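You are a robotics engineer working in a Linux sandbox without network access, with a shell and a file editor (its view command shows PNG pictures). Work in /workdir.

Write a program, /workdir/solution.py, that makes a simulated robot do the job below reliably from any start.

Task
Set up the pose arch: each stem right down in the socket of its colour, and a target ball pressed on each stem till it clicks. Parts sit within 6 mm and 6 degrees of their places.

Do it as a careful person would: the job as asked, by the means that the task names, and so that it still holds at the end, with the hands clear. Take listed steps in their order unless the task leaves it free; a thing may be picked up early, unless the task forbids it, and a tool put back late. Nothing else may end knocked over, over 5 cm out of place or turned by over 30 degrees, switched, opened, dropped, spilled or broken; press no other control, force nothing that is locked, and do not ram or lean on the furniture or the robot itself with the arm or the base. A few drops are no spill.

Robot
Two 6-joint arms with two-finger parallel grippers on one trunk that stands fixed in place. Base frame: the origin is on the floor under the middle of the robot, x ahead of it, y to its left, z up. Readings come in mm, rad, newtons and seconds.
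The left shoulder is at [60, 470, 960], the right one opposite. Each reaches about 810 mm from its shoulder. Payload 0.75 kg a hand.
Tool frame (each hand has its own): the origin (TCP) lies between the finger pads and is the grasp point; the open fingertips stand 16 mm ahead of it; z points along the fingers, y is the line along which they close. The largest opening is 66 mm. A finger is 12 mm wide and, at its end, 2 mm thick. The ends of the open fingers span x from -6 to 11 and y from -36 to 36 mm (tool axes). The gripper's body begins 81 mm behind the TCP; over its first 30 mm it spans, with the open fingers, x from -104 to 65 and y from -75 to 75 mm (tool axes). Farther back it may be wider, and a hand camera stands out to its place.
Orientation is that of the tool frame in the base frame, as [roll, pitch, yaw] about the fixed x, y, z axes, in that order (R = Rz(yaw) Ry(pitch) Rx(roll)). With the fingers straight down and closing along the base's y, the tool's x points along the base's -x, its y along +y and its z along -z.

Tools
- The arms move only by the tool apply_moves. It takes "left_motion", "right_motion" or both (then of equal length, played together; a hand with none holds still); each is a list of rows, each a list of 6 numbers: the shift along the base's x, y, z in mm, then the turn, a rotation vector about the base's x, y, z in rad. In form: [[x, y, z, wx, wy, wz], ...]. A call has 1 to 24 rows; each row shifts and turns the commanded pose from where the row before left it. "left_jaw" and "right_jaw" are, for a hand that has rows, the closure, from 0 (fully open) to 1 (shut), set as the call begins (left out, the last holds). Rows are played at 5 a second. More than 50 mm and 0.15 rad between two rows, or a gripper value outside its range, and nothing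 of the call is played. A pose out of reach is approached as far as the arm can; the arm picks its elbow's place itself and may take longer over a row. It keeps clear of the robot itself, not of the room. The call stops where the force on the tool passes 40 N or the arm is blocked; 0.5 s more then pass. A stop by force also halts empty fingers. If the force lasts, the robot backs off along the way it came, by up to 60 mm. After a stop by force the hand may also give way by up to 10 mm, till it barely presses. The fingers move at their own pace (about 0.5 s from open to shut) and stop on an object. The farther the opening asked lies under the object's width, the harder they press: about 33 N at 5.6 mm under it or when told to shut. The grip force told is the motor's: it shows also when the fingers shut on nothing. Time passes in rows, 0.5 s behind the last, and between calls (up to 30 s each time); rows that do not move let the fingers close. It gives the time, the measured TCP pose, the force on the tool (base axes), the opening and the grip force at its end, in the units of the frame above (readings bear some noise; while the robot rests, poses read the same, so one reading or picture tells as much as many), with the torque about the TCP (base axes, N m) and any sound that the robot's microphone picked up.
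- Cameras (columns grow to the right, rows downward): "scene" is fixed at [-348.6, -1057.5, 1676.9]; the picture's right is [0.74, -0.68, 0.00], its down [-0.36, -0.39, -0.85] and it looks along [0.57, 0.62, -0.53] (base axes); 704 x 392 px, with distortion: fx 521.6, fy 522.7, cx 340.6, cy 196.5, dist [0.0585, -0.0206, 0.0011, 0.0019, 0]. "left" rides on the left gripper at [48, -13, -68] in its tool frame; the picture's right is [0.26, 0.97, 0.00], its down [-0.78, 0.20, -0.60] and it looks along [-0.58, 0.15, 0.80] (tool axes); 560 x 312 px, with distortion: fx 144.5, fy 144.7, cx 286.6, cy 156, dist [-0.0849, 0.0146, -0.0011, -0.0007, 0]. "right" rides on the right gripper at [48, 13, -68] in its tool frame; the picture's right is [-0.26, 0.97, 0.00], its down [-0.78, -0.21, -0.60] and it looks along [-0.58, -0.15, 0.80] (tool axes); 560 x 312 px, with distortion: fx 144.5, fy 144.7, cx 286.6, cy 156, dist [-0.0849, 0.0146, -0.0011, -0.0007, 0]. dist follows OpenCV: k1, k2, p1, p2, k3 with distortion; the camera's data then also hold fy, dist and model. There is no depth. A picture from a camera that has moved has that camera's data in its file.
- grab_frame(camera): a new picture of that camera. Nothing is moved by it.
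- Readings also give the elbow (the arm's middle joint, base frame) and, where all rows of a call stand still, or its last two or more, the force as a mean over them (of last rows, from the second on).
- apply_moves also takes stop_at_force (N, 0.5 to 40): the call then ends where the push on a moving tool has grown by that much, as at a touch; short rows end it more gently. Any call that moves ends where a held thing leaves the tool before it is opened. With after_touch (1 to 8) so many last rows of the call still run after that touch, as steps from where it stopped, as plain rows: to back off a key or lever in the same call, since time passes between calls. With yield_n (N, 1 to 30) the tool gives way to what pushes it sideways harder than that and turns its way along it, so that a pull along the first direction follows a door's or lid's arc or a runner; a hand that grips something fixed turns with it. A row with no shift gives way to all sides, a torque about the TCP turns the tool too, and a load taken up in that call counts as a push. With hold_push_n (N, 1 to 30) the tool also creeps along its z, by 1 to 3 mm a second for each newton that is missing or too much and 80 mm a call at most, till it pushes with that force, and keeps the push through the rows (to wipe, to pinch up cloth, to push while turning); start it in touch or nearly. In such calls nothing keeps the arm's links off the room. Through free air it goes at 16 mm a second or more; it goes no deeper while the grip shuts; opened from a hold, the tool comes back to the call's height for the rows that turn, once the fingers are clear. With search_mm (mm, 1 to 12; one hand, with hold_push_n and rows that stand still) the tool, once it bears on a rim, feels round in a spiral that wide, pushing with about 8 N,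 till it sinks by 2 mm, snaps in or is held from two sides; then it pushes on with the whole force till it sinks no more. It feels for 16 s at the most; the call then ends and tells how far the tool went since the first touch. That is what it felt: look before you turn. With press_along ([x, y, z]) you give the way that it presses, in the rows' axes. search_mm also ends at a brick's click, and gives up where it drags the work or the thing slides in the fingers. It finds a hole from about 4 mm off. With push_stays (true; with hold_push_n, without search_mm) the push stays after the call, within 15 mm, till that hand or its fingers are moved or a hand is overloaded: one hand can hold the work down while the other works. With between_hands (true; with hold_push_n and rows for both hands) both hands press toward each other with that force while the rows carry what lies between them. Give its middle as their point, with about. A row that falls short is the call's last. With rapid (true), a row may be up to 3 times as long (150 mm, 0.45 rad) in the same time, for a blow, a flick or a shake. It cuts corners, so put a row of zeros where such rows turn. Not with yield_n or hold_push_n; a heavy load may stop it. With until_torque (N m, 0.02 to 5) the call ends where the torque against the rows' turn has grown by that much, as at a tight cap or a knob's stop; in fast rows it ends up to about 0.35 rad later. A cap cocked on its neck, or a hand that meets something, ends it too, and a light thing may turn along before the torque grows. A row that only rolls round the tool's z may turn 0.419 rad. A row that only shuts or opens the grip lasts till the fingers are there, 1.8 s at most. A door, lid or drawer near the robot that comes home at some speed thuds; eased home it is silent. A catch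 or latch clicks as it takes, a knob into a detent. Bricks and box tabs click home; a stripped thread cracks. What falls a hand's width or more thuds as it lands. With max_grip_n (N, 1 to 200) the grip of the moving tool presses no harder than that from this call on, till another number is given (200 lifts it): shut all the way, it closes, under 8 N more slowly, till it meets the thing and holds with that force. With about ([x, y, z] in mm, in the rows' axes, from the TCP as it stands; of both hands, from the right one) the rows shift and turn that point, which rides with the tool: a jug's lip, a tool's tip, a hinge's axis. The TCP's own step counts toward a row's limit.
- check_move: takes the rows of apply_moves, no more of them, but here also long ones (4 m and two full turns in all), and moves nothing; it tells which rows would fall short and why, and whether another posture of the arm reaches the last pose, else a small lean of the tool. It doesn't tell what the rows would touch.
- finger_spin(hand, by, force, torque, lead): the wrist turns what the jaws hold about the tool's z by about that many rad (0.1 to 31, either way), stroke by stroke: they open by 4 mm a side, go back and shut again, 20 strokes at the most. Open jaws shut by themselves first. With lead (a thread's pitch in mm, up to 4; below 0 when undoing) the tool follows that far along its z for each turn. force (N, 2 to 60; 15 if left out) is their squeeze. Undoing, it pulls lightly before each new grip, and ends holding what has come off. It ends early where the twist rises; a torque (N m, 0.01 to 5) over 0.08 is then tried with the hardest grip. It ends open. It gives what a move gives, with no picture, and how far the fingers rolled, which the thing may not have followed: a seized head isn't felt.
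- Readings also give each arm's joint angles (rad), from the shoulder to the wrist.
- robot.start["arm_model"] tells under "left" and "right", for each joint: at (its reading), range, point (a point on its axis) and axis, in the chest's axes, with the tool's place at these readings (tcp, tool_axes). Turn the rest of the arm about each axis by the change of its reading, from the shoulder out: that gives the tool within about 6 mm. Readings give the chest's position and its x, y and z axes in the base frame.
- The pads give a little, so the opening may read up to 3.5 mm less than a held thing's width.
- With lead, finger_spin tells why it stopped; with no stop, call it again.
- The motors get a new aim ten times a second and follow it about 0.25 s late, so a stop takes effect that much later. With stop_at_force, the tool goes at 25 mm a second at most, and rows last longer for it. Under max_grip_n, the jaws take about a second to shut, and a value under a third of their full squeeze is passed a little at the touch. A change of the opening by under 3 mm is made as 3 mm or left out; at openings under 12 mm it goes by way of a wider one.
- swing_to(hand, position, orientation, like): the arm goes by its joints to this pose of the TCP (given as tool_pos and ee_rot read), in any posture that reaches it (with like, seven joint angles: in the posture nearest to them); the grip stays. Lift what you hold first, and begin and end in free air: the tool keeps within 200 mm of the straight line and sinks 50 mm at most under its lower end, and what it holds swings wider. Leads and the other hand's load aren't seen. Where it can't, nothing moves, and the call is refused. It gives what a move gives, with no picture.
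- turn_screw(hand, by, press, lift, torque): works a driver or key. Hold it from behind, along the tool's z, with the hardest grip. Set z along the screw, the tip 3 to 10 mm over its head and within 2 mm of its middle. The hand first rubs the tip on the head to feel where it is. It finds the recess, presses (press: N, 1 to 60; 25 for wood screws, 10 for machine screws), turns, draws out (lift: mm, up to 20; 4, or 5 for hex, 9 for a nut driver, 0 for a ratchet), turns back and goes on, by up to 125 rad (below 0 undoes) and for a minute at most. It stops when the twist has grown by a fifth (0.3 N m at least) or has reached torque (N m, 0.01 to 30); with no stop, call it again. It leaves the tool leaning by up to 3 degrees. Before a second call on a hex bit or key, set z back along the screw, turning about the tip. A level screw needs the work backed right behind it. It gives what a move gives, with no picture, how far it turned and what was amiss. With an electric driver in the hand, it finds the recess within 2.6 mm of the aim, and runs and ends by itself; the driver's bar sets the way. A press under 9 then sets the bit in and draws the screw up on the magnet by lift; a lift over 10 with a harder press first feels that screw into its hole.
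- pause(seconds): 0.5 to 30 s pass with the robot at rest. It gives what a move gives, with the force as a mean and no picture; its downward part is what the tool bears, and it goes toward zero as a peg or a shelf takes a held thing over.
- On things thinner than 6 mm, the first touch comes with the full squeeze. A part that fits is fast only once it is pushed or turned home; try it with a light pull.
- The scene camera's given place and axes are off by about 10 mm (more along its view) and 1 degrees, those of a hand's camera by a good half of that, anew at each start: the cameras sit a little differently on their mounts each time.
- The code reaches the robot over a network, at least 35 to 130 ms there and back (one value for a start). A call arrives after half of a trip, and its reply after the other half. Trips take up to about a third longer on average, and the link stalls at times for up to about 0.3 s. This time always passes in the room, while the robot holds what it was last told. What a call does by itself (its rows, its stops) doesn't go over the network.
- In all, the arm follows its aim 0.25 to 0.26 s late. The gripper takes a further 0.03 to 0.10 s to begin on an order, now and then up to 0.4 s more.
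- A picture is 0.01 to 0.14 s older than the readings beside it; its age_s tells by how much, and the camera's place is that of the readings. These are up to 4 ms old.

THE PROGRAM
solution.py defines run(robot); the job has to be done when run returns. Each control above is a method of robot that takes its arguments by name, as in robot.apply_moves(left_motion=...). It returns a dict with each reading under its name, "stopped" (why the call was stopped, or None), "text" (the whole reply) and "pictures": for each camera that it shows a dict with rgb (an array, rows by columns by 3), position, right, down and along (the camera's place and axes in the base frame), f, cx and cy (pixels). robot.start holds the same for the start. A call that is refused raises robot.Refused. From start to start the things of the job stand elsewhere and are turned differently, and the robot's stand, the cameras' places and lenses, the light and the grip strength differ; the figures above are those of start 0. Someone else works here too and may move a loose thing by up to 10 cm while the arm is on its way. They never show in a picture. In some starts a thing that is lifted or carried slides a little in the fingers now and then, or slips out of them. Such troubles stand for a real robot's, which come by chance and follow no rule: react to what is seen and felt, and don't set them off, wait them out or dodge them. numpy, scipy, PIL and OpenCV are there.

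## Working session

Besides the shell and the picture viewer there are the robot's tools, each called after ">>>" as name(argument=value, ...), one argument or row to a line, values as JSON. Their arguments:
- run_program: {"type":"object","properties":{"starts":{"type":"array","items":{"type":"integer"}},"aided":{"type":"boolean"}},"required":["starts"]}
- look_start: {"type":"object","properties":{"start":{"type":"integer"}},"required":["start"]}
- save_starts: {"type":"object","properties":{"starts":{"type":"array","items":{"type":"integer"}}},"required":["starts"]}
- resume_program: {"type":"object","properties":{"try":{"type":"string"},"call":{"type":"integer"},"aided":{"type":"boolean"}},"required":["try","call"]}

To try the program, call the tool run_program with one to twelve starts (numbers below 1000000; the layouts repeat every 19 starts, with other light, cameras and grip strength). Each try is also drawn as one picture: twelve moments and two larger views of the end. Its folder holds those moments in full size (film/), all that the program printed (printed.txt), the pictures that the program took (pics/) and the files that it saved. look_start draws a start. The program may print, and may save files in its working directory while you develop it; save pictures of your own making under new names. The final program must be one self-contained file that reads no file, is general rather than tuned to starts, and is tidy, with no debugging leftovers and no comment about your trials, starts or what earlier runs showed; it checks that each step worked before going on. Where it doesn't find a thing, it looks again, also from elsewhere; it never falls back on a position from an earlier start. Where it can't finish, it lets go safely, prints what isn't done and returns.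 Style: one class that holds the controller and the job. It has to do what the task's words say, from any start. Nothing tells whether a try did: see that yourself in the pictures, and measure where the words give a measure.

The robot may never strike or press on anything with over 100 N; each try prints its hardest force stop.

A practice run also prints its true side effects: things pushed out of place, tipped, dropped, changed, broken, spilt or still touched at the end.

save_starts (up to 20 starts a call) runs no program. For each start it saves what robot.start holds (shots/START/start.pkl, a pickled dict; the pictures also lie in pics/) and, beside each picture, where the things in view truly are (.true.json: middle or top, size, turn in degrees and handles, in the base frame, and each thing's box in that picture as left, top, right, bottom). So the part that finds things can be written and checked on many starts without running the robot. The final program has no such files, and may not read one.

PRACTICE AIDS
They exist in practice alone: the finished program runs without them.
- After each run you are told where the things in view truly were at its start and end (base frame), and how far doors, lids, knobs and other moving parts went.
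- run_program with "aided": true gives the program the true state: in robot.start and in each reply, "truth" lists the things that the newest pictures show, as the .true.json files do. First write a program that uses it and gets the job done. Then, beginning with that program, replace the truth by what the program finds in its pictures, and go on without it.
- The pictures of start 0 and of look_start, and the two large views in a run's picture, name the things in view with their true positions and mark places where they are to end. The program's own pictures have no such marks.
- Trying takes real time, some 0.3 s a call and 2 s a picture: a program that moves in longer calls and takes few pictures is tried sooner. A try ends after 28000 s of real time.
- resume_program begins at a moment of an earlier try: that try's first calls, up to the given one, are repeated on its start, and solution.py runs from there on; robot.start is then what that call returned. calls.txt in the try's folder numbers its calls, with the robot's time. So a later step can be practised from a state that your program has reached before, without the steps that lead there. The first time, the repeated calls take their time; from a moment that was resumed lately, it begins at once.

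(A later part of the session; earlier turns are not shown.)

```bash
cd /workdir/src; cat b_vis.py; cat d_parts.py
```

```text
# --------------------------------------------------------------------------------- vision

def develop(picture, pose):
    """A white-balanced picture with its lens, its camera's pose and a map of each colour."""
    image = picture["rgb"].astype(np.float32)
    smooth = cv2.GaussianBlur(image, (0, 0), 1.0)
    grey = smooth.mean(2)
    bright = (grey >= np.median(grey)) & (grey < 245)
    image /= np.median(smooth[bright] / (grey[bright, None] + 1e-3), axis=0)
    hue, saturation, value = cv2.split(cv2.cvtColor(cv2.GaussianBlur(image, (0, 0), 0.7) / 255, cv2.COLOR_RGB2HSV))
    coloured = np.clip((saturation * value / (value + 0.047) - 0.17) / 0.15, 0, 1)
    colours = {name: coloured * np.clip((30 - np.abs((hue - centre + 180) % 360 - 180)) / 10, 0, 1)
               for name, centre in HUES.items()}
    colours["dark"] = np.clip(2.5 - 4 * grey / np.percentile(grey, 80), 0, 1)
    return Record(image=image, colours=colours, pose=pose, size=np.array(grey.shape[::-1]),
                  focal=np.array([picture["f"], picture["fy"]]), centre=np.array([picture["cx"], picture["cy"]]),
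                  lens=np.array(picture["dist"], float))


def project(view, points):
    local = (points - view.pose[:3, 3]) @ view.pose[:3, :3]
    depth = np.maximum(local[..., 2], 1.0)
    x, y = local[..., 0] / depth, local[..., 1] / depth
    k1, k2, p1, p2 = view.lens[:4]
    r2 = x * x + y * y
    gain = 1 + r2 * (k1 + r2 * k2)
    return view.centre + view.focal * np.stack([x * gain + 2 * p1 * x * y + p2 * (r2 + 2 * x * x),
                                                y * gain + p1 * (r2 + 2 * y * y) + 2 * p2 * x * y], -1)


def rays(view, pixels):
    matrix = np.array([[view.focal[0], 0, view.centre[0]], [0, view.focal[1], view.centre[1]], [0, 0, 1]])
    flat = cv2.undistortPointsIter(np.asarray(pixels, float).reshape(-1, 1, 2), matrix, view.lens,
                                   None, None, (3, 50, 1e-6))[:, 0]
    return unit(np.c_[flat, np.ones(len(flat))]) @ view.pose[:3, :3].T


def in_frame(view, pixels, margin=3):
    return ((pixels > margin) & (pixels < view.size - 1 - margin)).all(-1)


def sample(layer, pixels):
    """The values of a picture or a map at fractional pixels."""
    flat = np.clip(pixels, -9, 9999).reshape(-1, 2).astype(np.float32)
    grid = np.resize(flat, (len(flat) // 1024 + 1, 1024, 2)) if len(flat) else np.zeros((1, 1, 2), np.float32)
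    values = cv2.remap(layer, grid, None, cv2.INTER_CUBIC, borderMode=cv2.BORDER_REPLICATE)
    return values.reshape((-1,) + layer.shape[2:])[:len(flat)].reshape(pixels.shape[:-1] + layer.shape[2:])


def hidden(view, points, things):
    """Which points lie behind, or inside, one of these things."""
    covered = np.zeros(len(points), bool)
    for thing in things:
        back = inv(thing.pose)
        local, eye = carry(back, points), carry(back, view.pose[:3, 3])
        sight = unit(local - eye)
        for body in thing.solids:
            near = norm(np.cross(sight, body.centre - eye), axis=1) < body.radius
            if near.any():
                height = local[near] @ body.planes[:, :3].T + body.planes[:, 3] + 0.3
                rate = (eye - local[near]) @ body.planes[:, :3].T
                crossing = -height / np.where(rate == 0, 1e-9, rate)
                enters = np.where(rate < 0, crossing, 0).max(1)
                covered[near] |= np.maximum(enters, 0) < np.minimum(np.where(rate >= 0, crossing, 1).min(1), 1)
    return covered


def outline(view, thing, blockers, spacing=2.5):
    """Points on the edges of a thing that the camera sees, and the way across each edge in the picture."""
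    eye = carry(inv(thing.pose), view.pose[:3, 3])
    rows = []
    for number, body in enumerate(thing.solids):
        if body.look:
            facing = ((eye - body.ends[:, :1]) * body.normals).sum(2) > 0
            rim = facing[:, 0] != facing[:, 1]
            crease = facing.all(1) & (body.normals.prod(1).sum(1) < 0.9) & (body.look != "dark")
            sight = unit(body.ends - eye)
            length = (rim | crease) * np.radians(angle(sight[:, 0], sight[:, 1])) * view.focal[0] / spacing
            total = np.cumsum(length)
            marks = np.arange(0.5, total[-1])
            edge = np.searchsorted(total, marks)
            along = body.ends[edge, 1] - body.ends[edge, 0]
            point = body.ends[edge, 1] - along * ((total[edge] - marks) / length[edge])[:, None]
            rows.append(np.c_[point, unit(along), body.normals[edge].sum(1), rim[edge], np.full(len(edge), number)])
    rows = np.vstack(rows)
    rows = rows[in_frame(view, project(view, carry(thing.pose, rows[:, :3])))]
    rows = rows[~hidden(view, carry(thing.pose, rows[:, :3]), [thing] + blockers)]
    pixels, ahead, outside = (project(view, carry(thing.pose, rows[:, :3] + 0.1 * way))
                              for way in (0, rows[:, 3:6], rows[:, 6:9]))
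    across = unit(ahead - pixels)[:, ::-1] * (1, -1)
    across *= np.where(((outside - pixels) * across).sum(1) < 0, -1, 1)[:, None]
    # Edges that run side by side within the blur can't be told apart.
    i, j = cKDTree(pixels).query_pairs(3.5, output_type="ndarray").T
    apart = np.abs(((pixels[i] - pixels[j]) * across[i]).sum(1))
    twins = (np.abs((across[i] * across[j]).sum(1)) > 0.97) & (apart > 0.6) & (apart < 2.7)
    keep = ~np.isin(np.arange(len(rows)), np.r_[i[twins], j[twins]])
    part = rows[keep, 10].astype(int)
    return Record(points=rows[keep, :3], pixels=pixels[keep], across=across[keep], rim=rows[keep, 9] > 0, part=part,
                  looks=np.array([body.look or "" for body in thing.solids])[part])


def find_edges(view, marks, reach):
    """For each point of an outline, the nearest fitting edge in the picture and how much it counts."""
    offsets = np.arange(-reach - 2.5, reach + 2.6, 0.5)
    line = marks.pixels[:, None] + offsets[:, None] * marks.across[:, None]
    sideways = (marks.across[:, ::-1] * (1, -1))[:, None]
    profile = np.maximum(sum(sample(view.image, line + k * sideways) for k in (-1, 0, 1)) / 3, 0)
    slope = 2 * gaussian_filter1d(profile, 1.2, axis=1, order=1)
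    strength = norm(slope, axis=2)
    peak = (strength >= np.roll(strength, 1, 1)) & (strength > np.roll(strength, -1, 1)) & (np.abs(offsets) <= reach)
    merit = peak * (strength > 3) * np.minimum(strength, 25) ** 0.7 * np.exp(-2 * (offsets / reach) ** 2)
    merit[marks.looks == "dark"] *= slope[marks.looks == "dark"].sum(2) > 12
    for colour in set(marks.looks) & set(HUES):
        these = marks.looks == colour
        painted = sample(view.colours[colour], line[these]) > 0.5
        merit[these] *= np.roll(painted, 4, 1) & (np.roll(painted, -5, 1) != marks.rim[these, None])
    row, column = np.arange(len(line)), np.clip(merit.argmax(1), 2, len(offsets) - 3)
    worth = (merit.max(1, initial=0) > 0) * np.minimum(strength[row, column] / 12, 1)
    # Blur mixes light, not grey values, so the exact place is taken from the picture without its gamma.
    strength = norm(gaussian_filter1d(profile ** 1.6, 1.2, axis=1, order=1), axis=2)
    column += np.argmax([strength[row, column + k] for k in (-1, 0, 1)], 0) - 1
    before, at, after = (strength[row, column + k] for k in (-1, 0, 1))
    fine = np.clip(0.25 * (before - after) / np.minimum(before - 2 * at + after, -1e-6), -0.5, 0.5)
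    return marks.pixels + (offsets[column] + fine)[:, None] * marks.across, worth


def placed(thing, pose):
    return Record(solids=thing.solids, pose=pose)


def search(view, thing, pivot, doubt, blockers, random):
    """The pose, within about doubt (in the pivot's frame), that best lays a thing on its colours."""
    marks = outline(view, thing, blockers)
    rims = {colour: (marks.looks == colour) & marks.rim for colour in set(marks.looks) & set(view.colours)}
    mean, width = np.zeros(6), doubt
    for blur in (3, 3, 2.5, 2, 1.5, 1.5, 1, 1, 1):
        steps = mean + width * random.normal(size=(250, 6))
        poses = pivot @ from_step(steps) @ inv(pivot) @ thing.pose
        merit = -((steps / doubt) ** 2).sum(1)
        for colour, these in rims.items():
            layer = cv2.GaussianBlur(view.colours[colour], (0, 0), blur)
            pixels, across = project(view, carry(poses, marks.points[these])), (blur + 1) * marks.across[these]
            merit += (sample(layer, pixels - across) - sample(layer, pixels + across)).sum(1) * blur
        best = steps[np.argsort(-merit)[:20]]
        mean, width = best[:10].mean(0), (width + best.std(0)) / 2
    return pivot @ from_step(mean) @ inv(pivot) @ thing.pose


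def fit(sights, thing, pivot, doubt, reaches=(5, 4, 3, 2)):
    """Fits a thing's edges to pictures, given as (view, blockers), keeping within about doubt of its pose.

    Gives the pose, the information on it (in the pivot's frame), and for each of the thing's solids
    the number of edge points in sight and the number that met an edge.
    """
    start, total = inv(pivot) @ thing.pose, np.zeros(6)
    for reach in reaches:
        moved = placed(thing, pivot @ from_step(total) @ start)
        found = [(view, marks, *find_edges(view, marks, reach))
                 for view, marks in ((view, outline(view, moved, blockers)) for view, blockers in sights)]
        for _ in range(3):
            errors, slopes = [], []
            for view, marks, edges, _ in found:
                local = carry(from_step(total) @ start, marks.points)
                error = [((project(view, carry(pivot, local + way)) - edges) * marks.across).sum(1)
                         for way in np.vstack([np.zeros(3), 0.01 * np.eye(3)])]
                slope = (np.array(error[1:]) - error[0]).T / 0.01
                errors.append(error[0])
                slopes.append(np.c_[slope, np.cross(local - total[:3], slope)])
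            error, slope, worth = np.concatenate(errors), np.vstack(slopes), np.concatenate([f[3] for f in found])
            weights = worth / (1 + (error / (0.35 * reach)) ** 2) ** 2 / 0.5 ** 2
            information = slope.T @ (slope * weights[:, None])
            total -= np.linalg.solve(information + np.diag(doubt ** -2.0), slope.T @ (weights * error) + total / doubt ** 2)
    part, met = np.concatenate([f[1].part for f in found]), (worth > 0) & (np.abs(error) < 0.8)
    seen, met = (np.bincount(part, w, len(thing.solids)) for w in (None, met))
    return Record(pose=pivot @ from_step(total) @ start, information=information, seen=seen, met=met,
                  count=met.sum(), share=met.sum() / max(seen.sum(), 1))


def fixture_candidates(view, thing, count=4):
    """The likeliest poses on the table of a thing with several colours, facing the robot."""
    places = np.stack(np.meshgrid(np.arange(220, 720, 7.0), np.arange(-450, 550, 7.0), [0.0]), -1)[:, :, 0]
    layers = {colour: cv2.GaussianBlur(cv2.dilate(layer, np.ones((3, 3))), (0, 0), 2) for colour, layer in view.colours.items()}
    yaws, merit = np.arange(-40, 41, 8), []
    for yaw in yaws:
        pose = shift(z=TABLE) @ turn("z", yaw)
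        merit.append(0)
        for body in thing.solids:
            if body.look in HUES:
                pixels = project(view, places + carry(pose, body.centre + (0, 0, 10)))
                merit[-1] += sample(layers[body.look], pixels) * in_frame(view, pixels)
    merit = np.array(merit)
    peaks = np.argwhere((merit == maximum_filter(merit, (len(yaws), 7, 7))) & (merit > 1.2))
    peaks = sorted(peaks, key=lambda peak: -merit[tuple(peak)])[:count]
    return [shift(*places[row, column, :2], TABLE) @ turn("z", yaws[k]) for k, row, column in peaks]


# ------------------------------------------------------------------------ parts and grips

def grip_at(slant, depth, height=0.0, skew=0.0):
    """A part's pose in the tool: its lower end points toward the camera's side, slant degrees off the fingers."""
    return shift(PAD_X, 0, depth) @ turn("y", 180 + slant) @ turn("x", skew) @ shift(z=-height)


def new_stem(colour):
    length = STEM_LENGTH[colour]
    grips = [(grip_at(slant, depth, min(length - 22, 66)), 0.3 - 0.003 * abs(slant - 55) - 0.005 * (depth - 6))
             for slant in (35, 45, 57, 65, 75) for depth in (6, 13)]
    return Record(name=colour + " stem", colour=colour, solids=stem_solids(colour), pose=None, state="racked",
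                  hull=np.vstack([box(STEM_WIDTH, STEM_WIDTH, (z,)) for z in np.linspace(0, length, 12)]),
                  spins=turn("z", np.arange(0, 360, 90)), thickness=12.0, opening=32.0,
                  grips=np.array([grip for grip, _ in grips]), quality=np.array([quality for _, quality in grips]),
                  lying=shift(z=STEM_WIDTH / 2) @ turn("y", -90) @ shift(z=-length / 2))


def way_out(part):
    """The way to lift a part: along its axis if it stands in something, else straight up."""
    return part.pose[:3, 2] if part.pose[2, 2] > 0.7 else UP


def nearest_spin(part, pose, like):
    """Of the poses that a part's symmetry makes equal to this one, the one that is turned most like another."""
    local = inv(pose) @ like
    degrees = np.degrees(np.arctan2(local[1, 0] - local[0, 1], local[0, 0] + local[1, 1]))
    return pose @ turn("z", degrees if part.colour is None else 90 * round(degrees / 90))


def centred(part, grip):
    """The grip once the closing pads have centred the part between them, and squared it if it is a stem."""
    if part.colour is not None:
        face = grip[:3, :2].T[np.argmax(np.abs(grip[1, :2]))]
        pads = shift(PAD_X, 0, 9)
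        grip = pads @ from_step(np.r_[0, 0, 0, np.cross(face, (0, np.sign(face[1]), 0))]) @ inv(pads) @ grip
    return shift(y=-grip[1, 3]) @ grip
```

```bash
cd /workdir/src; cat c_arm.py
```

```text
# -------------------------------------------------------------------------------- the job

class PoseArchJob:
    """Drives both arms and sets up the arch."""

    BACK, RAISE = 45.0, 36.0  # how far a hand stands back from a part, and how far it lifts it

    def __init__(self, robot):
        self.robot, self.reading = robot, robot.start
        self.random = np.random.default_rng(0)
        self.arms = {}
        for hand in SIDES:
            picture, camera = robot.start["pictures"][hand], np.eye(4)
            camera[:3, :3] = Rotation.from_matrix(np.c_[picture["right"], picture["down"], picture["along"]]).as_matrix()
            camera[:3, 3] = picture["position"]
            self.arms[hand] = Record(aim=self.read_pose(hand), offsets=np.zeros(6), bias=np.zeros((2, 6)),
                                     mount=inv(self.read_pose(hand)) @ camera, mount_step=np.zeros(6),
                                     synced=False, load=None, grip=None)
        self.table = TABLE
        self.arch = Record(solids=arch_solids(), pose=None)
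        self.rack = Record(solids=rack_solids(), pose=None)
        self.platform = Record(solids=[solid(box((-400, 190), 1600, (0, 835)))], pose=np.eye(4))
        self.leaflet = [solid(np.vstack([box((100, 400), 500, (0,)), box((230, 400), 500, (270,))]))]
        self.stems = {colour: new_stem(colour) for colour in STEM_LENGTH}
        self.balls = []
        self.sightings = []

    # --- the state of the arms

    def read_pose(self, hand):
        pose = shift(*self.reading[hand + "_tool_pos"])
        pose[:3, :3] = Rotation.from_euler("xyz", self.reading[hand + "_ee_rot"]).as_matrix()
        return pose

    def joints(self, hand):
        signs = (-1, 1, 1, -1, 1, -1) if hand == "left" else 1
        return nearest_posture(hand, self.read_pose(hand), np.delete(self.reading[hand + "_joint angles"], 2) * signs)

    def links(self, hand, q):
        return links(hand, q + self.arms[hand].offsets)

    def postures(self, hand, poses):
        return postures(hand, poses) - self.arms[hand].offsets

    def tool(self, hand):
        """Where the tool truly is."""
        return self.links(hand, self.joints(hand)).tool

    def width(self, hand):
        return self.reading[hand + "_width"]

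    def obstacles(self, skip=()):
        things = [self.platform, self.arch, self.rack, *self.stems.values(), *self.balls]
        if self.arch.pose is not None:
            things.append(Record(solids=self.leaflet, pose=self.arch.pose))
        held = [arm.load for arm in self.arms.values()]
        return [t for t in things if t.pose is not None and not any(t is other for other in [*skip, *held])]

    def room(self, hand, q, width, load=None, skip=(), table=True):
        """The clearance of the arm, and of a load given as points in the tool's frame, in each posture."""
        arm = self.links(hand, q)
        points, needs = hand_points(width)
        if load is not None:
            points, needs = np.vstack([points, load]), np.r_[needs, np.zeros(len(load))]
        behind = carry(arm.tool, [0, 0, -130] * np.ones((1, 3)))[:, 0]
        limbs = np.r_[np.linspace(arm.points[:, 2], arm.points[:, 3], 8), np.linspace(arm.points[:, 3], behind, 3)]
        points = np.concatenate([carry(arm.tool, points), limbs.swapaxes(0, 1)], 1)
        free = points[..., 2].ravel() - self.table + (0 if table else 10)
        for thing in self.obstacles(skip):
            local = carry(inv(thing.pose), points.reshape(-1, 3))
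            for body in thing.solids:
                free = np.minimum(free, distances(local, body, 80))
        return (free.reshape(len(q), -1) - np.r_[needs, np.full(len(limbs), 50)]).min(1)

    # --- moving

    def play(self, hand, aims, **options):
        """Sends commanded poses, one a row."""
        arm = self.arms[hand]
        for first in range(0, len(aims), 24):
            poses = np.concatenate([[arm.aim], aims[first:first + 24]])
            rows = np.c_[np.diff(poses[:, :3, 3], axis=0), to_step(poses[1:] @ inv(poses[:-1]))[:, 3:]]
            self.reading = self.robot.apply_moves(**{hand + "_motion": rows.tolist()}, **options)
            arm.aim = poses[-1]
            if self.reading["stopped"]:
                arm.aim, arm.synced = self.read_pose(hand), False
                raise Setback("the %s arm stopped: %s" % (hand, self.reading["stopped"]))

    def lead(self, hand, q, ways):
        """How far the command has to be ahead of joints that go these ways (1, -1, or 0 to stay)."""
        load, (back, forth) = weight(hand, q), self.arms[hand].bias
        return (ways * (JOINT_PLAY + JOINT_PLAY_LOADED * np.abs(load) + (forth - back) / 2)
                - JOINT_SAG * load + (forth + back) / 2)

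    def follow(self, hand, path, forces=None):
        """Takes the joints through these postures, one a row, making up for their sag and friction.

        With forces (N, one vector a row) the command also leads by what it takes to push so at the pads.
        """
        start, path = self.joints(hand), np.array([*path, path[-1]])
        ways, way, last = [], np.zeros(6), start
        for q in path:
            moves = np.abs(q - last) * JOINT_LEVER > 0.2
            way, last = np.where(moves, np.sign(q - last), way), np.where(moves, q, last)
            ways.append(way)
        command = path + self.lead(hand, path, np.array(ways))
        if forces is not None:
            arm = self.links(hand, path)
            levers = np.cross(arm.axes, carry(arm.tool, [[PAD_X, 0, 9]]) - arm.points) / 1000
            command += (levers * np.array([*forces, forces[-1]])[:, None]).sum(2) / JOINT_STIFFNESS
        self.play(hand, self.in_rows(hand, links(hand, command).tool))
        q = self.joints(hand)
        if forces is None and self.arms[hand].synced and np.abs(q - path[-1]).max() < 0.04:
            for row, direction in enumerate((-1, 1)):
                moved = (way == direction) & ((q - start) * direction > 0.002)
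                self.arms[hand].bias[row] += moved * (path[-1] - q) * (0.5, 0.5, 0.3, 0.2, 0.2, 0.2)

    def in_rows(self, hand, aims):
        """The same aims, with more in between wherever one row would be too long."""
        rows = [self.arms[hand].aim]
        for aim in aims:
            last = rows[-1]
            step = to_step(inv(last) @ aim)
            count = int(max(norm(step[:3]) / 49, norm(step[3:]) / 0.148)) + 1
            rows += [last @ from_step(step * k / count) for k in range(1, count)] + [aim]
        return np.array(rows[1:])

    def between(self, hand, start, end, mm=35.0):
        """Postures from start to end by the joints, slow at both ends."""
        tools = self.links(hand, np.linspace(start, end, 9)).tool
        steps = to_step(inv(tools[:-1]) @ tools[1:])
        count = 8 * max(norm(steps[:, :3], axis=1).max() / mm, norm(steps[:, 3:], axis=1).max() / 0.12)
        pace = np.ones(int(max(count, np.abs(end - start).max() / 0.16)) + 2)
        pace[[0, -1]] = 0.4
        return start + np.outer(np.cumsum(pace) / pace.sum(), end - start)

    def route(self, hand, goal):
        """The postures of a way to the goal that keeps clear of everything known."""
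        arm, start = self.arms[hand], self.joints(hand)
        load = None if arm.load is None else carry(arm.grip, arm.load.hull)
        shoulder = np.array([0, 1, 0, 0, 0, 0])
        detours = [[start - up * shoulder] * (up > 0) + [goal - down * shoulder] * (down > 0)
                   for up, down in sorted(product((0, 0.15, 0.3, 0.55), repeat=2), key=sum)]
        detours += [[start - 0.3 * shoulder, self.home(hand), goal - 0.3 * shoulder]]
        best = (0, None)
        for detour in detours:
            stops = [start, *detour, goal]
            path = np.vstack([start] + [self.between(hand, a, b, 15) for a, b in zip(stops, stops[1:])])
            room = self.room(hand, path, self.width(hand), load)
            gone = np.r_[0, np.cumsum(np.abs(np.diff(path, axis=0)) @ JOINT_LEVER)]
            wanted = np.minimum(22, np.minimum(room[0] + 0.1 * gone, room[-1] + 0.1 * (gone[-1] - gone)) - 2)
            margin = 12 + (room - wanted).min()
            if margin >= 12:
                return stops[1:]
            if margin > best[0] and room.min() >= min(room[0], room[-1], 6) - 1:
                best = margin, stops[1:]
        if best[1] is None:
            raise Setback("the %s arm has no clear way" % hand)
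        return best[1]

    def swing(self, hand, q):
        """Goes by the joints, which alone can take the wrist through its straight position."""
        pose = links(hand, q + self.lead(hand, q[None], 0)[0]).tool
        signs = (-1, 1, 1, -1, 1, -1) if hand == "left" else 1
        self.reading = self.robot.swing_to(hand=hand, position=pose[:3, 3].tolist(), like=np.insert(q * signs, 2, 0).tolist(),
                                           orientation=Rotation.from_matrix(pose[:3, :3]).as_euler("xyz").tolist())
        arm = self.arms[hand]
        arm.aim, arm.synced = pose, True
        if self.reading["stopped"]:
            arm.aim, arm.synced = self.read_pose(hand), False
            raise Setback("the %s arm stopped: %s" % (hand, self.reading["stopped"]))

    def travel(self, hand, goal):
        """Moves to a posture through free air, after getting the other arm out of the way."""
        other = "left" if hand == "right" else "right"
        if np.abs(self.joints(other) - self.home(other)).max() > 0.15:
            self.go(other, self.home(other))
        self.go(hand, goal)

    def go(self, hand, goal):
        stops = [self.joints(hand), *self.route(hand, goal)]
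        path = np.vstack([self.between(hand, a, b) for a, b in zip(stops, stops[1:])])
        straight = np.abs(path[:, 4]) < 0.18
        for stretch in np.split(np.arange(len(path)), np.flatnonzero(np.diff(straight)) + 1):
            if straight[stretch[0]]:
                for row in [*stretch[3::4], min(stretch[-1] + 1, len(path) - 1)]:
                    self.swing(hand, path[row])
            else:
                self.follow(hand, path[stretch])
        if not self.arms[hand].synced or np.abs(self.joints(hand) - goal).max() > 0.15:
            self.swing(hand, goal)

    def home(self, hand):
        return postures(hand, shift(340, 520 * SIDES[hand], 1040) @ DOWN)[0]

    def line(self, hand, pose, mm=12.0):
        """The postures on a straight line from here to a true pose of the tool."""
        here, q, path = self.tool(hand), self.joints(hand), []
        step = to_step(inv(here) @ pose)
        count = int(max(norm(step[:3]) / mm, norm(step[3:]) / 0.08)) + 1
        for k in range(1, count + 1):
            both = self.postures(hand, here @ from_step(step * k / count))
            nearer = both[np.argmin(np.abs(both - q).sum(1))]
            if ease(nearer) < -0.12 or np.abs(nearer - q).max() > 0.6:
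                raise Setback("the %s arm can't follow the line" % hand)
            q = nearer
            path.append(q)
        return path

    def move(self, hand, pose, within=None, mm=12.0):
        """Moves the tool in a straight line; with within (mm), corrects it till it is that close."""
        self.follow(hand, self.line(hand, pose, mm))
        for attempt in range(8 if within else 0):
            error = to_step(inv(self.tool(hand)) @ pose)
            if norm(error[:3]) + 30 * norm(error[3:]) < within * (1 + 0.15 * attempt):
                break
            self.follow(hand, self.line(hand, pose))

    def jaws(self, hand, width, **options):
        """Opens or shuts the fingers with the arm at rest."""
        q = self.joints(hand)[None]
        rest = links(hand, q + self.lead(hand, q, 0)).tool
        self.play(hand, self.in_rows(hand, np.repeat(rest, 4, 0)), **{hand + "_jaw": 1 - width / WIDEST}, **options)

    # --- looking

    def look(self, hand):
        picture = self.robot.grab_frame(camera=hand)["pictures"][hand]
        view = develop(picture, self.tool(hand) @ self.mount(hand))
        view.hand, view.joints, view.width, view.picture = hand, self.joints(hand), self.width(hand), picture
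        return view

    def mount(self, hand):
        return from_step(self.arms[hand].mount_step) @ self.arms[hand].mount

    def blockers(self, view, skip=()):
        """All that may hide something from this camera."""
        arm, tool = self.arms[view.hand], view.pose @ inv(self.mount(view.hand))
        things = [Record(solids=finger_solids(view.width), pose=tool)]
        if arm.load is not None and not any(arm.load is thing for thing in skip):
            things.append(placed(arm.load, tool @ arm.grip))
        return things + [thing for thing in self.obstacles(skip) if thing.solids is not self.leaflet]

    def viewpoint(self, hand, point, distance, toward=(0, 0, -1), spin=None):
        """A clear posture whose camera has the point above the fingertips, looking about this way."""
        arm = self.arms[hand]
        ahead = self.mount(hand)[:3, 3] + distance * unit(np.array([-0.12, 0, 1]))
        turns = np.array([turn("z", heading) @ turn("y", -tilt) @ turn("z", roll - heading) @ DOWN
                          for heading in range(0, 360, 20) for tilt in (0, 15, 30, 45, 60, 75) for roll in range(0, 360, 30)])
        tools = shift(*point) @ turns @ shift(*-ahead)
        q = self.postures(hand, tools)
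        merit = (np.minimum(ease(q), 0.2) - np.radians(angle(tools[:, :3, 2], np.array(toward, float)))[:, None]
                 - 0.15 * np.abs(q - self.joints(hand)).sum(2))
        if spin is not None:
            merit -= np.radians(angle(tools[:, :3, 0], np.array(spin, float)))[:, None]
        q = q[ease(q) > 0][np.argsort(-merit[ease(q) > 0])]
        load = None if arm.load is None else carry(arm.grip, arm.load.hull)
        for first in range(0, min(len(q), 300), 20):
            clear = self.room(hand, q[first:first + 20], self.width(hand), load) > 22
            if clear.any():
                return q[first + np.argmax(clear)]
        return None

    # --- calibration

    def calibrate_mount(self, hand, views):
        """Finds how the camera sits on the hand, from the outline of the open fingers."""
        arm = self.arms[hand]
        images = [view.picture["rgb"] / np.percentile(view.picture["rgb"], 80) for view in views]
        view = develop({**views[0].picture, "rgb": 75 * (np.max(images, 0) + np.mean(images, 0))}, arm.mount)
        fingers, tips, fits = Record(solids=finger_solids(views[0].width), pose=np.eye(4)), shift(z=5), []
        for depth in (0, -12, 12):
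            start = search(view, placed(fingers, shift(-0.5 * depth, 0, depth)), tips, spread(6, 0.3), [], self.random)
            fits.append(fit([(view, [])], placed(fingers, shift(*start[:3, 3])), tips, spread(5, 0.25)))
        best = max(fits, key=lambda found: found.share)
        if best.share < 0.7:
            raise Setback("the %s fingers aren't plain to see" % hand)
        arm.mount = inv(best.pose) @ arm.mount

    def dressed(self, fixture):
        """A fixture together with the stems that are taken to stand in it."""
        if fixture is self.arch:
            return fixture
        extra = [solid(carry(rack_cup(colour), body.corners), body.look)
                 for colour, stem in self.stems.items() if stem.state == "racked" for body in stem.solids]
        return Record(solids=fixture.solids + extra, pose=fixture.pose)

    def sight(self, view, fixture, doubt, starts=None):
        """Fits a fixture to a picture and keeps the result for the calibration."""
        model = self.dressed(fixture)
        racked = [stem for stem in self.stems.values() if stem.state == "racked"] * (fixture is self.rack)
        blockers, fits = self.blockers(view, [fixture, *racked]), []
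        for pose in [fixture.pose] if starts is None else starts:
            if doubt[0] > 2:
                pose = search(view, placed(model, pose), view.pose, doubt, blockers, self.random)
            fits.append(fit([(view, blockers)], placed(model, pose), view.pose, doubt))
        best = max(fits, key=lambda found: found.share, default=None)
        if best is None or best.share < 0.5 or best.count < 50:
            return None
        covariance = inv(best.information + np.diag(spread(30, 10) ** -2.0)) + np.diag(spread(0.7, 0.2) ** 2)
        self.sightings.append(Record(hand=view.hand, joints=view.joints, fixture=fixture, seen=inv(view.pose) @ best.pose,
                                     weights=np.linalg.cholesky(inv(covariance)).T))
        if fixture.pose is None:
            fixture.pose = best.pose
        return best

    def adjust(self):
        """Finds the joint offsets, camera mounts and fixture poses that explain all sightings best."""
        fixtures = [fixture for fixture in (self.arch, self.rack) if fixture.pose is not None]
        doubt = np.r_[np.tile(np.r_[np.radians([1, 1, 1, 3, 3, 3]), spread(0.3, 0.4)], 2), 5]

        def unpack(x):
            for k, arm in enumerate(self.arms.values()):
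                arm.offsets, arm.mount_step = x[12 * k:12 * k + 6], x[12 * k + 6:12 * k + 12]
            self.table = TABLE + x[24]
            for fixture, (px, py, yaw) in zip(fixtures, x[25:].reshape(-1, 3)):
                fixture.pose = shift(px, py, self.table) @ turn("z", yaw)

        def errors(x):
            unpack(x)
            parts = [x[:25] / doubt]
            for hand in SIDES:
                these = [s for s in self.sightings if s.hand == hand]
                if these:
                    cameras = self.links(hand, np.array([s.joints for s in these])).tool @ self.mount(hand)
                    steps = to_step(inv(cameras) @ [s.fixture.pose for s in these] @ inv([s.seen for s in these]))
                    parts.append((np.array([s.weights for s in these]) @ steps[..., None]).ravel())
            return np.concatenate(parts)

        start = np.concatenate([*(np.r_[arm.offsets, arm.mount_step] for arm in self.arms.values()), [self.table - TABLE],
                                *([*f.pose[:2, 3], np.degrees(to_step(f.pose)[5])] for f in fixtures)])
        scale = np.r_[doubt, np.ones(3 * len(fixtures))]
        unpack(least_squares(errors, start, loss="soft_l1", f_scale=2, x_scale=scale, max_nfev=20).x)
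        for colour, stem in self.stems.items():
            if stem.state == "racked" and self.rack.pose is not None:
                stem.pose = self.rack.pose @ rack_cup(colour)

    def refresh(self, view):
        """Gives an earlier picture the pose that the calibration now gives its camera."""
        view.pose = self.links(view.hand, view.joints).tool @ self.mount(view.hand)
        return view

    def survey(self):
        """Finds the arch and the rack, and calibrates both arms on them."""
        for hand in SIDES:
            self.go(hand, self.home(hand))
        for hand, side in SIDES.items():
            views = []
            for x, y, z, tilt, yaw in ((330, 330, 1020, 15, 15), (360, 170, 1030, 25, -25), (360, 20, 1020, 15, -55)):
                self.travel(hand, postures(hand, shift(x, side * y, z) @ turn("z", side * yaw) @ turn("y", -tilt) @ DOWN)[0])
                views.append(self.look(hand))
            self.calibrate_mount(hand, views)
            for view, fixture in product(views, (self.arch, self.rack)):
                self.sight(self.refresh(view), fixture, spread(8, 2.5), fixture_candidates(view, self.dressed(fixture)))
            if self.arch.pose is None or self.rack.pose is None:
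                raise Setback("the arch or the rack is not to be seen")
            self.adjust()
            for toward, spin in (((1, -side, -1.2), (0, 0, -1)), ((1, 0.3 * side, -1), (0, 0, -1)), ((0.3, -side, -1.5), (-1, 0, 0))):
                posture = self.viewpoint(hand, carry(self.arch.pose, [0, 50 * side, 60]), 230, toward, spin)
                if posture is not None:
                    self.travel(hand, posture)
                    view = self.look(hand)
                    for fixture in (self.arch, self.rack):
                        self.sight(view, fixture, spread(4, 1.5))
                    self.adjust()
```

```bash
cd /workdir/src; cat e_plan.py e_work.py z_t3.py z_t4.py; cat ../dev/devjob.py ../dev/lib.py
```

```text
    # --- planning

    def options(self, hand, part, poses, grips, up, width):
        """The ways to hold a part at these poses, indexed by pose, grip, and spin and wrist.

        Each has four postures (at the part, drawn back, raised, raised and drawn back) and a merit.
        """
        tools = poses[:, None, None] @ part.spins @ inv(grips)[:, None]
        raised, back = shift(*up * self.RAISE) @ tools, shift(z=-self.BACK)
        q = self.postures(hand, np.stack([tools, tools @ back, raised, raised @ back], -3)).swapaxes(-2, -3)
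        merit = np.minimum(ease(q).min(-1), 0.3) - 0.05 * (q[..., 0, 4] < 0)
        points, needs = hand_points(width)
        outer = ConvexHull(points).vertices
        low = (tools[..., 2, :3] @ points[outer].T - needs[outer]).min(-1) + tools[..., 2, 3] - self.table
        merit[~(np.ptp(q, axis=-2).max(-1) < 0.9) | (low < 0.5)[..., None]] = -1
        shape = (len(poses), len(grips), -1)
        return Record(hand=hand, part=part, width=width, q=q.reshape(shape + (4, 6)), merit=merit.reshape(shape))

    def first_clear(self, options, pose, grip, skip=()):
        """The postures of the best of the options for one pose and grip that touch nothing."""
        q, merit = options.q[pose, grip], options.merit[pose, grip]
        rank = merit - 0.01 * np.nan_to_num(np.abs(q[:, 0] - self.joints(options.hand)).sum(1))
        best = (-np.inf, None)
        for k in [k for k in np.argsort(-rank) if merit[k] > 0][:10]:
            if rank[k] < best[0]:
                break
            room = self.room(options.hand, q[k], options.width, skip=[options.part, *skip], table=False).min()
            if room > 0 and rank[k] - 0.02 * max(8 - room, 0) > best[0]:
                best = rank[k] - 0.02 * max(8 - room, 0), q[k]
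        return best[1]

    def fitting(self, hand, part, grips, goal):
        return self.options(hand, part, goal.pose[None], grips, goal.pose[:3, 2], part.opening)

    def spots(self, part, goal):
        """Poses for laying a part on the free table, and how well it could be fitted from each."""
        poses = np.array([self.arch.pose @ shift(x, y) @ turn("z", yaw) @ part.lying
                          for x in (-215, -175, -135) for y in range(-105, 141, 35) for yaw in range(0, 360, 30)])
        points = carry(poses, part.hull).reshape(-1, 3)
        free = np.min([distances(carry(inv(thing.pose), points), body, 80)
                       for thing in self.obstacles([part]) for body in thing.solids], 0).reshape(len(poses), -1).min(1)
        poses, free = poses[free > 18], free[free > 18]
        onward = np.full(len(poses), -1.0)
        for hand in SIDES:
            good = part.grips[part.quality > 0]
            fitting = self.fitting(hand, part, good, goal)
            works = [k for k in range(len(good)) if self.first_clear(fitting, 0, k, goal.skip) is not None]
            if works:
                taking = self.options(hand, part, poses, good[works], UP, part.opening)
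                onward = np.maximum(onward, np.minimum(taking.merit.max(2), fitting.merit.max(2)[:, works]).max(1))
        return poses, np.minimum(onward, 0.005 * free)

    def plan_take(self, part, goal):
        """A hand, a grip and postures to take a part: for fitting it if that can be, else for laying it nearer."""
        taking = {hand: self.options(hand, part, part.pose[None], part.grips, way_out(part), part.opening) for hand in SIDES}
        fitting = {hand: self.fitting(hand, part, part.grips, goal) for hand in SIDES}
        choices = [(min(taking[hand].merit[0, k].max(), fitting[hand].merit[0, k].max()), hand, k)
                   for hand in SIDES for k in np.flatnonzero(part.quality > 0)]
        for merit, hand, k in sorted(choices, key=lambda c: -c[0] - part.quality[c[2]]):
            if merit > 0.04:
                postures_ = self.first_clear(taking[hand], 0, k)
                if postures_ is not None and self.first_clear(fitting[hand], 0, k, goal.skip) is not None:
                    return hand, part.grips[k], postures_
        poses, onward = self.spots(part, goal)
        best = np.argsort(-onward)[:90]
        choices = []
        for hand in SIDES:
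            for k in np.flatnonzero(taking[hand].merit[0].max(1) > 0):
                laying = self.options(hand, part, poses[best], part.grips[k:k + 1], UP, part.opening)
                choices.append((min(taking[hand].merit[0, k].max(), np.minimum(laying.merit.max((1, 2)), onward[best]).max()), hand, k))
        for merit, hand, k in sorted(choices, key=lambda c: -c[0] - 0.5 * part.quality[c[2]]):
            postures_ = self.first_clear(taking[hand], 0, k) if merit > 0 else None
            if postures_ is not None:
                return hand, part.grips[k], postures_
        raise Setback("no hand can take the " + part.name)

    def socket(self, colour):
        return Record(name=colour + " socket", pose=self.arch.pose @ socket_mouth(colour) @ shift(z=-SOCKET_DEPTH),
                      depth=SOCKET_DEPTH, skip=[])

    # --- handling parts

    def locate(self, view, part):
        """Where a picture shows a part that should be about at its known pose; None if it isn't there."""
        if part.state == "racked":
            found = self.sight(view, self.rack, spread(2.5, 0.8))
            if found is not None:
                part.pose = found.pose @ rack_cup(part.colour)
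            doubt = spread((0.3, 0.3, 0.3), 0.3)
        else:
            doubt = spread((6, 6, 2), (1, 1, 8))
        blockers, pivot = self.blockers(view, [part]), shift(*carry(part.pose, part.hull.mean(0)))
        found = fit([(view, blockers)], placed(part, search(view, part, pivot, doubt, blockers, self.random)), pivot, doubt)
        return found.pose if found.share > 0.55 and found.count > 15 else None

    def check_grip(self, view):
        """Sees how the load lies between the pads; it can have slid and turned only in their plane."""
        arm, tool = self.arms[view.hand], view.pose @ inv(self.mount(view.hand))
        part, pads, blockers = arm.load, tool @ shift(PAD_X, 0, 9), self.blockers(view, [arm.load])
        if abs(view.width - part.thickness) > 4:
            raise Setback("the %s is no longer between the pads" % part.name)
        held, wide = placed(part, tool @ arm.grip), spread((6, 0.5, 6), (0.5, 12, 0.5))
        stayed = fit([(view, blockers)], held, pads, spread(0.4, 0.4), (3, 2))
        slid = fit([(view, blockers)], placed(part, search(view, held, pads, wide, blockers, self.random)), pads, wide / 3)
        found = slid if slid.count > stayed.count + 6 and stayed.share < 0.75 else stayed
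        print("  grip", stayed.met, stayed.seen, (to_step(inv(pads) @ stayed.pose @ inv(held.pose) @ pads) * S6), "|", slid.met, (to_step(inv(pads) @ slid.pose @ inv(held.pose) @ pads) * S6), found is slid)  # DBG
        arm.grip = inv(tool) @ found.pose
        return found.share > 0.45

    def take(self, part, goal):
        """Picks a part up, and tells with which hand."""
        hand, grip, postures_ = self.plan_take(part, goal)
        print("take", part.name, hand, to_step(grip) * S6, postures_[0], self.calls)  # DBG
        self.jaws(hand, part.opening)
        self.travel(hand, postures_[1])
        planned, pose = self.links(hand, postures_[0]).tool, self.locate(self.look(hand), part)
        if pose is None:
            part.state = "lost"
            raise Setback("the %s isn't where it was" % part.name)
        part.pose = pose
        tool = nearest_spin(part, pose, planned @ grip) @ inv(grip)
        change = to_step(inv(planned) @ tool)
        print("  change", change * S6)  # DBG
        if norm(change[:3]) > 10 or norm(change[3:]) > 0.2:
            raise Setback("the %s lies otherwise than planned for" % part.name)
        self.move(hand, tool @ shift(z=-14))
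        self.move(hand, tool, within=1.2)
        grip = inv(self.tool(hand)) @ tool @ grip
        self.jaws(hand, 0)
        print("  width", self.width(hand), self.reading[hand + "_grip_force"], to_step(inv(tool) @ self.tool(hand)) * S6)  # DBG
        if abs(self.width(hand) - part.thickness) > 3:
            self.jaws(hand, part.opening)
            self.move(hand, tool @ shift(z=-self.BACK))
            raise Setback("the grip on the %s failed" % part.name)
        up, arm = way_out(part), self.arms[hand]
        arm.load, arm.grip, part.state = part, centred(part, grip), "held"
        self.move(hand, shift(*up * self.RAISE) @ tool)
        self.check_grip(self.look(hand))
        return hand

    def release(self, hand, state):
        """Lets the load go and draws the hand back."""
        arm = self.arms[hand]
        part, tool = arm.load, self.tool(hand)
        self.jaws(hand, part.opening)
        part.pose, part.state, arm.load = tool @ arm.grip, state, None
        self.move(hand, tool @ shift(z=-self.BACK))

    def lay_down(self, hand, goal):
        """Lays the load on the table where a hand can best take it again to fit it."""
        arm = self.arms[hand]
        part = arm.load
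        poses, onward = self.spots(part, goal)
        for drop in (0.5, 2, 4, 8):
            laying = self.options(hand, part, shift(z=drop) @ poses, arm.grip[None], UP, part.opening)
            merit = np.minimum(laying.merit.max((1, 2)), np.maximum(onward, 0.001))
            for k in np.argsort(-merit - 0.1 * onward)[:10]:
                postures_ = self.first_clear(laying, k, 0) if merit[k] > 0 else None
                if postures_ is not None:
                    print("lay", part.name, hand, drop, to_step(inv(self.arch.pose) @ poses[k] @ inv(part.lying)) * S6, merit[k], onward[k], self.calls)  # DBG
                    tool = self.links(hand, postures_[0]).tool
                    self.travel(hand, postures_[2])
                    self.move(hand, shift(z=6) @ tool)
                    self.move(hand, tool, within=1.2, mm=3)
                    self.release(hand, "loose")
                    part.pose = nearest_spin(part, poses[k], part.pose)
                    return
        raise Setback("there is no place to lay the %s down" % part.name)

    def push(self, hand, seat, depth, force):
        """Feeds the load along the seat's axis, pushing harder where it sticks. Tells how far short it ends."""
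        arm, axis = self.arms[hand], seat[:3, 2]
        push = 0.0
        for _ in range(14):
            height = (inv(seat) @ self.tool(hand) @ arm.grip)[2, 3]
            entered = height < depth - 3
            target = max(height - (12 if entered else 4 + max(height - depth, 0)), -1.0)
            path = self.line(hand, seat @ shift(z=target) @ inv(arm.grip), 2)
            self.follow(hand, path, np.outer(np.full(len(path), push), -axis))
            now = inv(seat) @ self.tool(hand) @ arm.grip
            print("   push", round(target, 1), push, to_step(now) * S6, seat[:3, :3].T @ self.reading[hand + "_contact_force"])  # DBG
            if height - now[2, 3] < 1.0:
                if push >= (force if entered else 8):
                    break
                push += 4
        return now[2, 3]

    def insert(self, hand, goal, postures_):
        """Puts the held stem right down into its socket."""
        arm = self.arms[hand]
        stem = arm.load
        self.travel(hand, postures_[3])
        view = self.look(hand)
        self.check_grip(view)
        found = self.sight(view, self.arch, spread(2.5, 0.8))
        print("  arch", found and (found.met, found.seen, to_step(inv(self.arch.pose) @ found.pose) * S6))  # DBG
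        seat = goal.pose if found is None else found.pose @ inv(self.arch.pose) @ goal.pose
        seat = nearest_spin(stem, seat, self.tool(hand) @ arm.grip)
        self.move(hand, seat @ shift(z=goal.depth + 10) @ inv(arm.grip))
        self.move(hand, seat @ shift(z=goal.depth + 4) @ inv(arm.grip), within=1.0)
        if self.push(hand, seat, goal.depth, 8) > goal.depth - 8:
            self.move(hand, seat @ shift(z=goal.depth + 10) @ inv(arm.grip))
            raise Setback("the %s didn't enter its socket" % stem.name)
        self.release(hand, "loose")
        view, doubt = self.look(hand), spread((0.6, 0.6, 6), (1, 1, 1))
        blockers, stem.pose = self.blockers(view, [stem]), seat
        found = fit([(view, blockers)], placed(stem, search(view, stem, seat, doubt, blockers, self.random)), seat, doubt)
        print("  seated", found.met, found.seen, to_step(inv(seat) @ found.pose) * S6)  # DBG
        stem.pose, stem.state = found.pose, "seated"
        self.adjust()

    def install(self, part, find_goal):
        for _ in range(10):
            try:
                goal = find_goal()
                hand = next((hand for hand, arm in self.arms.items() if arm.load is part), None) or self.take(part, goal)
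                postures_ = self.first_clear(self.fitting(hand, part, self.arms[hand].grip[None], goal), 0, 0, goal.skip)
                if postures_ is None:
                    self.lay_down(hand, goal)
                else:
                    self.insert(hand, goal, postures_)
                    return True
            except Setback as setback:
                print(setback)
                if part.state == "lost" or "no longer" in str(setback) or "stopped" in str(setback):
                    raise
        return False

import sys,pickle,time; sys.path.insert(0,'/workdir/dev')
from devjob import wrap
S6=np.array([1,1,1,57.3,57.3,57.3])
def run(robot):
    J=wrap(PoseArchJob,globals())(robot)
    try:
        J.survey(); J.report()
        X,Y=carry(J.arch.pose,[-140,20,0])[:2]
        for p in ((X-50,Y-120),(X-50,Y-380),(X+130,Y-280),(X+130,Y-440)):
            J.travel('right',J.viewpoint('right',np.array([*p,754]),250)); J.look('right')
        for c in ('green','yellow','blue','red','purple'):
            J.install(J.stems[c],lambda:J.socket(c))
        J.report()
    finally: J.save()

import sys,pickle,time; sys.path.insert(0,'/workdir/dev')
from devjob import wrap
S6=np.array([1,1,1,57.3,57.3,57.3])
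def run(robot):
    J=wrap(PoseArchJob,globals())(robot)
    try:
        J.survey()
        X,Y=carry(J.arch.pose,[-140,20,0])[:2]
        LAY=pickle.load(open('/workdir/dev/layouts.pkl','rb')); import os
        (X0,Y0),B=LAY[int(os.getcwd().split('start')[-1])%19]
        W=J.arch.pose@inv(shift(X0+140,Y0-20,740))
        for p in ((X-50,Y-120),(X-50,Y-380),(X+130,Y-280),(X+130,Y-440)):
            J.travel('right',J.viewpoint('right',np.array([*p,754]),250)); J.look('right')
        for c in B:
            p=carry(W,c)
            for tw in ((0.3,0.45,-1),(0.3,-0.45,-1)):
                q=J.viewpoint('right',p,140,tw)
                if q is not None: J.travel('right',q); J.look('right')
        J.report()
    finally: J.save()
import pickle,time,numpy as np
np.set_printoptions(precision=2,suppress=True,linewidth=200)
class Proxy:
    def __init__(s,r,j): s.r=r; s.j=j; s.start=r.start; s.Refused=r.Refused
    def __getattr__(s,n):
        f=getattr(s.r,n)
        def g(**k):
            s.j.calls+=1; o=f(**k); s.j.truth=o.get('truth') or s.j.truth
            extra=[l for l in o['text'].split('\n') if not l.startswith(('time','left','right','chest','taken'))]
            if extra: print('   #%d text:'%s.j.calls,' | '.join(extra)[:250])
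            return o
        return g
def wrap(C,G):
    class D(C):
        def __init__(s,robot):
            s.calls=0; s.truth=robot.start.get('truth'); s.views=[]; s.moves=[]; s.t0=time.time()
            super().__init__(Proxy(robot,s))
        def look(s,hand):
            v=super().look(hand); a=s.arms[hand]
            s.views.append(dict(call=s.calls,picture=v.picture,pose=v.pose,hand=hand,joints=v.joints,width=v.width,truth=s.truth,mount=s.mount(hand),offsets=a.offsets.copy(),grip=a.grip,load=a.load and a.load.name,arch=s.arch.pose,rack=s.rack.pose,table=s.table,
                things=[(t.name,t.state,t.pose) for t in [*s.stems.values(),*s.balls]],by=[f.function for f in __import__('inspect').stack()[1:4]]))
            return v
        def play(s,hand,aims,**o):
            q0=s.joints(hand)
            try: super().play(hand,aims,**o)
            finally:
                q=s.joints(hand); s.moves.append((s.calls,hand,q0,q,G['nearest_posture'](hand,s.arms[hand].aim,q),np.r_[s.reading[hand+'_contact_force'],s.reading[hand+'_wrist_torque']],s.width(hand),__import__('inspect').stack()[2].function))
        def report(s):
            print('t',s.reading['time'],'real',round(time.time()-s.t0),'calls',s.calls,'table',round(s.table,1),'arch',G['to_step'](s.arch.pose)*[1,1,1,57,57,57],'rack-arch',G['to_step'](np.linalg.inv(s.arch.pose)@s.rack.pose)*[1,1,1,57,57,57])
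            for h,a in s.arms.items():
                E=np.array([x.weights@G['to_step'](np.linalg.inv(s.links(h,x.joints).tool@s.mount(h))@x.fixture.pose@np.linalg.inv(x.seen)) for x in s.sightings if x.hand==h])
                print(h,'off',np.degrees(a.offsets),'mount',s.mount(h)[:3,3],a.mount_step*[1,1,1,57,57,57],'n',len(E),'chi',np.sqrt((E**2).mean(1)).round(1)[-12:],'bias',1000*a.bias.ravel().round(4))
        def save(s): pickle.dump((s.views,s.moves),open('log.pkl','wb'))
    return D
import sys,pickle,time; sys.path.insert(0,'/workdir/dev')
import glob,os
src=''.join(open(f).read() for f in ['/workdir/src/a_geo.py','/workdir/src/b_vis.py']+sorted(glob.glob('/workdir/src/b2_*.py'))+['/workdir/src/d_parts.py','/workdir/src/c_arm.py']+sorted(glob.glob('/workdir/src/e_*.py')))
open('/tmp/core.py','w').write(src); sys.path.insert(0,'/tmp')
from core import *
from view import grid,up
np.set_printoptions(precision=2,suppress=True,linewidth=200)
S6=np.array([1,1,1,57.3,57.3,57.3])
def log(run): return pickle.load(open(glob.glob(f'/workdir/runs/{run}*/log.pkl')[0],'rb'))
def view_of(d):
    v=develop(d['picture'],d['pose']); v.hand=d['hand']; v.width=d['width']; v.tool=d['pose']@inv(d['mount']); v.picture=d['picture']; return v
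def draw(v,things=(),k=2,bx=(130,0,430,220),B=()):
    im=up(v.picture,k,0.7)
    for th in things:
        for u in outline(v,th,list(B)).pixels: cv2.circle(im,tuple(((u+0.5)*k-0.5).round().astype(int)),1 if k>2 else 0,(255,255,0),-1)
    return im[bx[1]*k:bx[3]*k,bx[0]*k:bx[2]*k]
def show(ims,n,f='a'): cv2.imwrite(f'/workdir/v/{f}.png',grid(ims,n))
```

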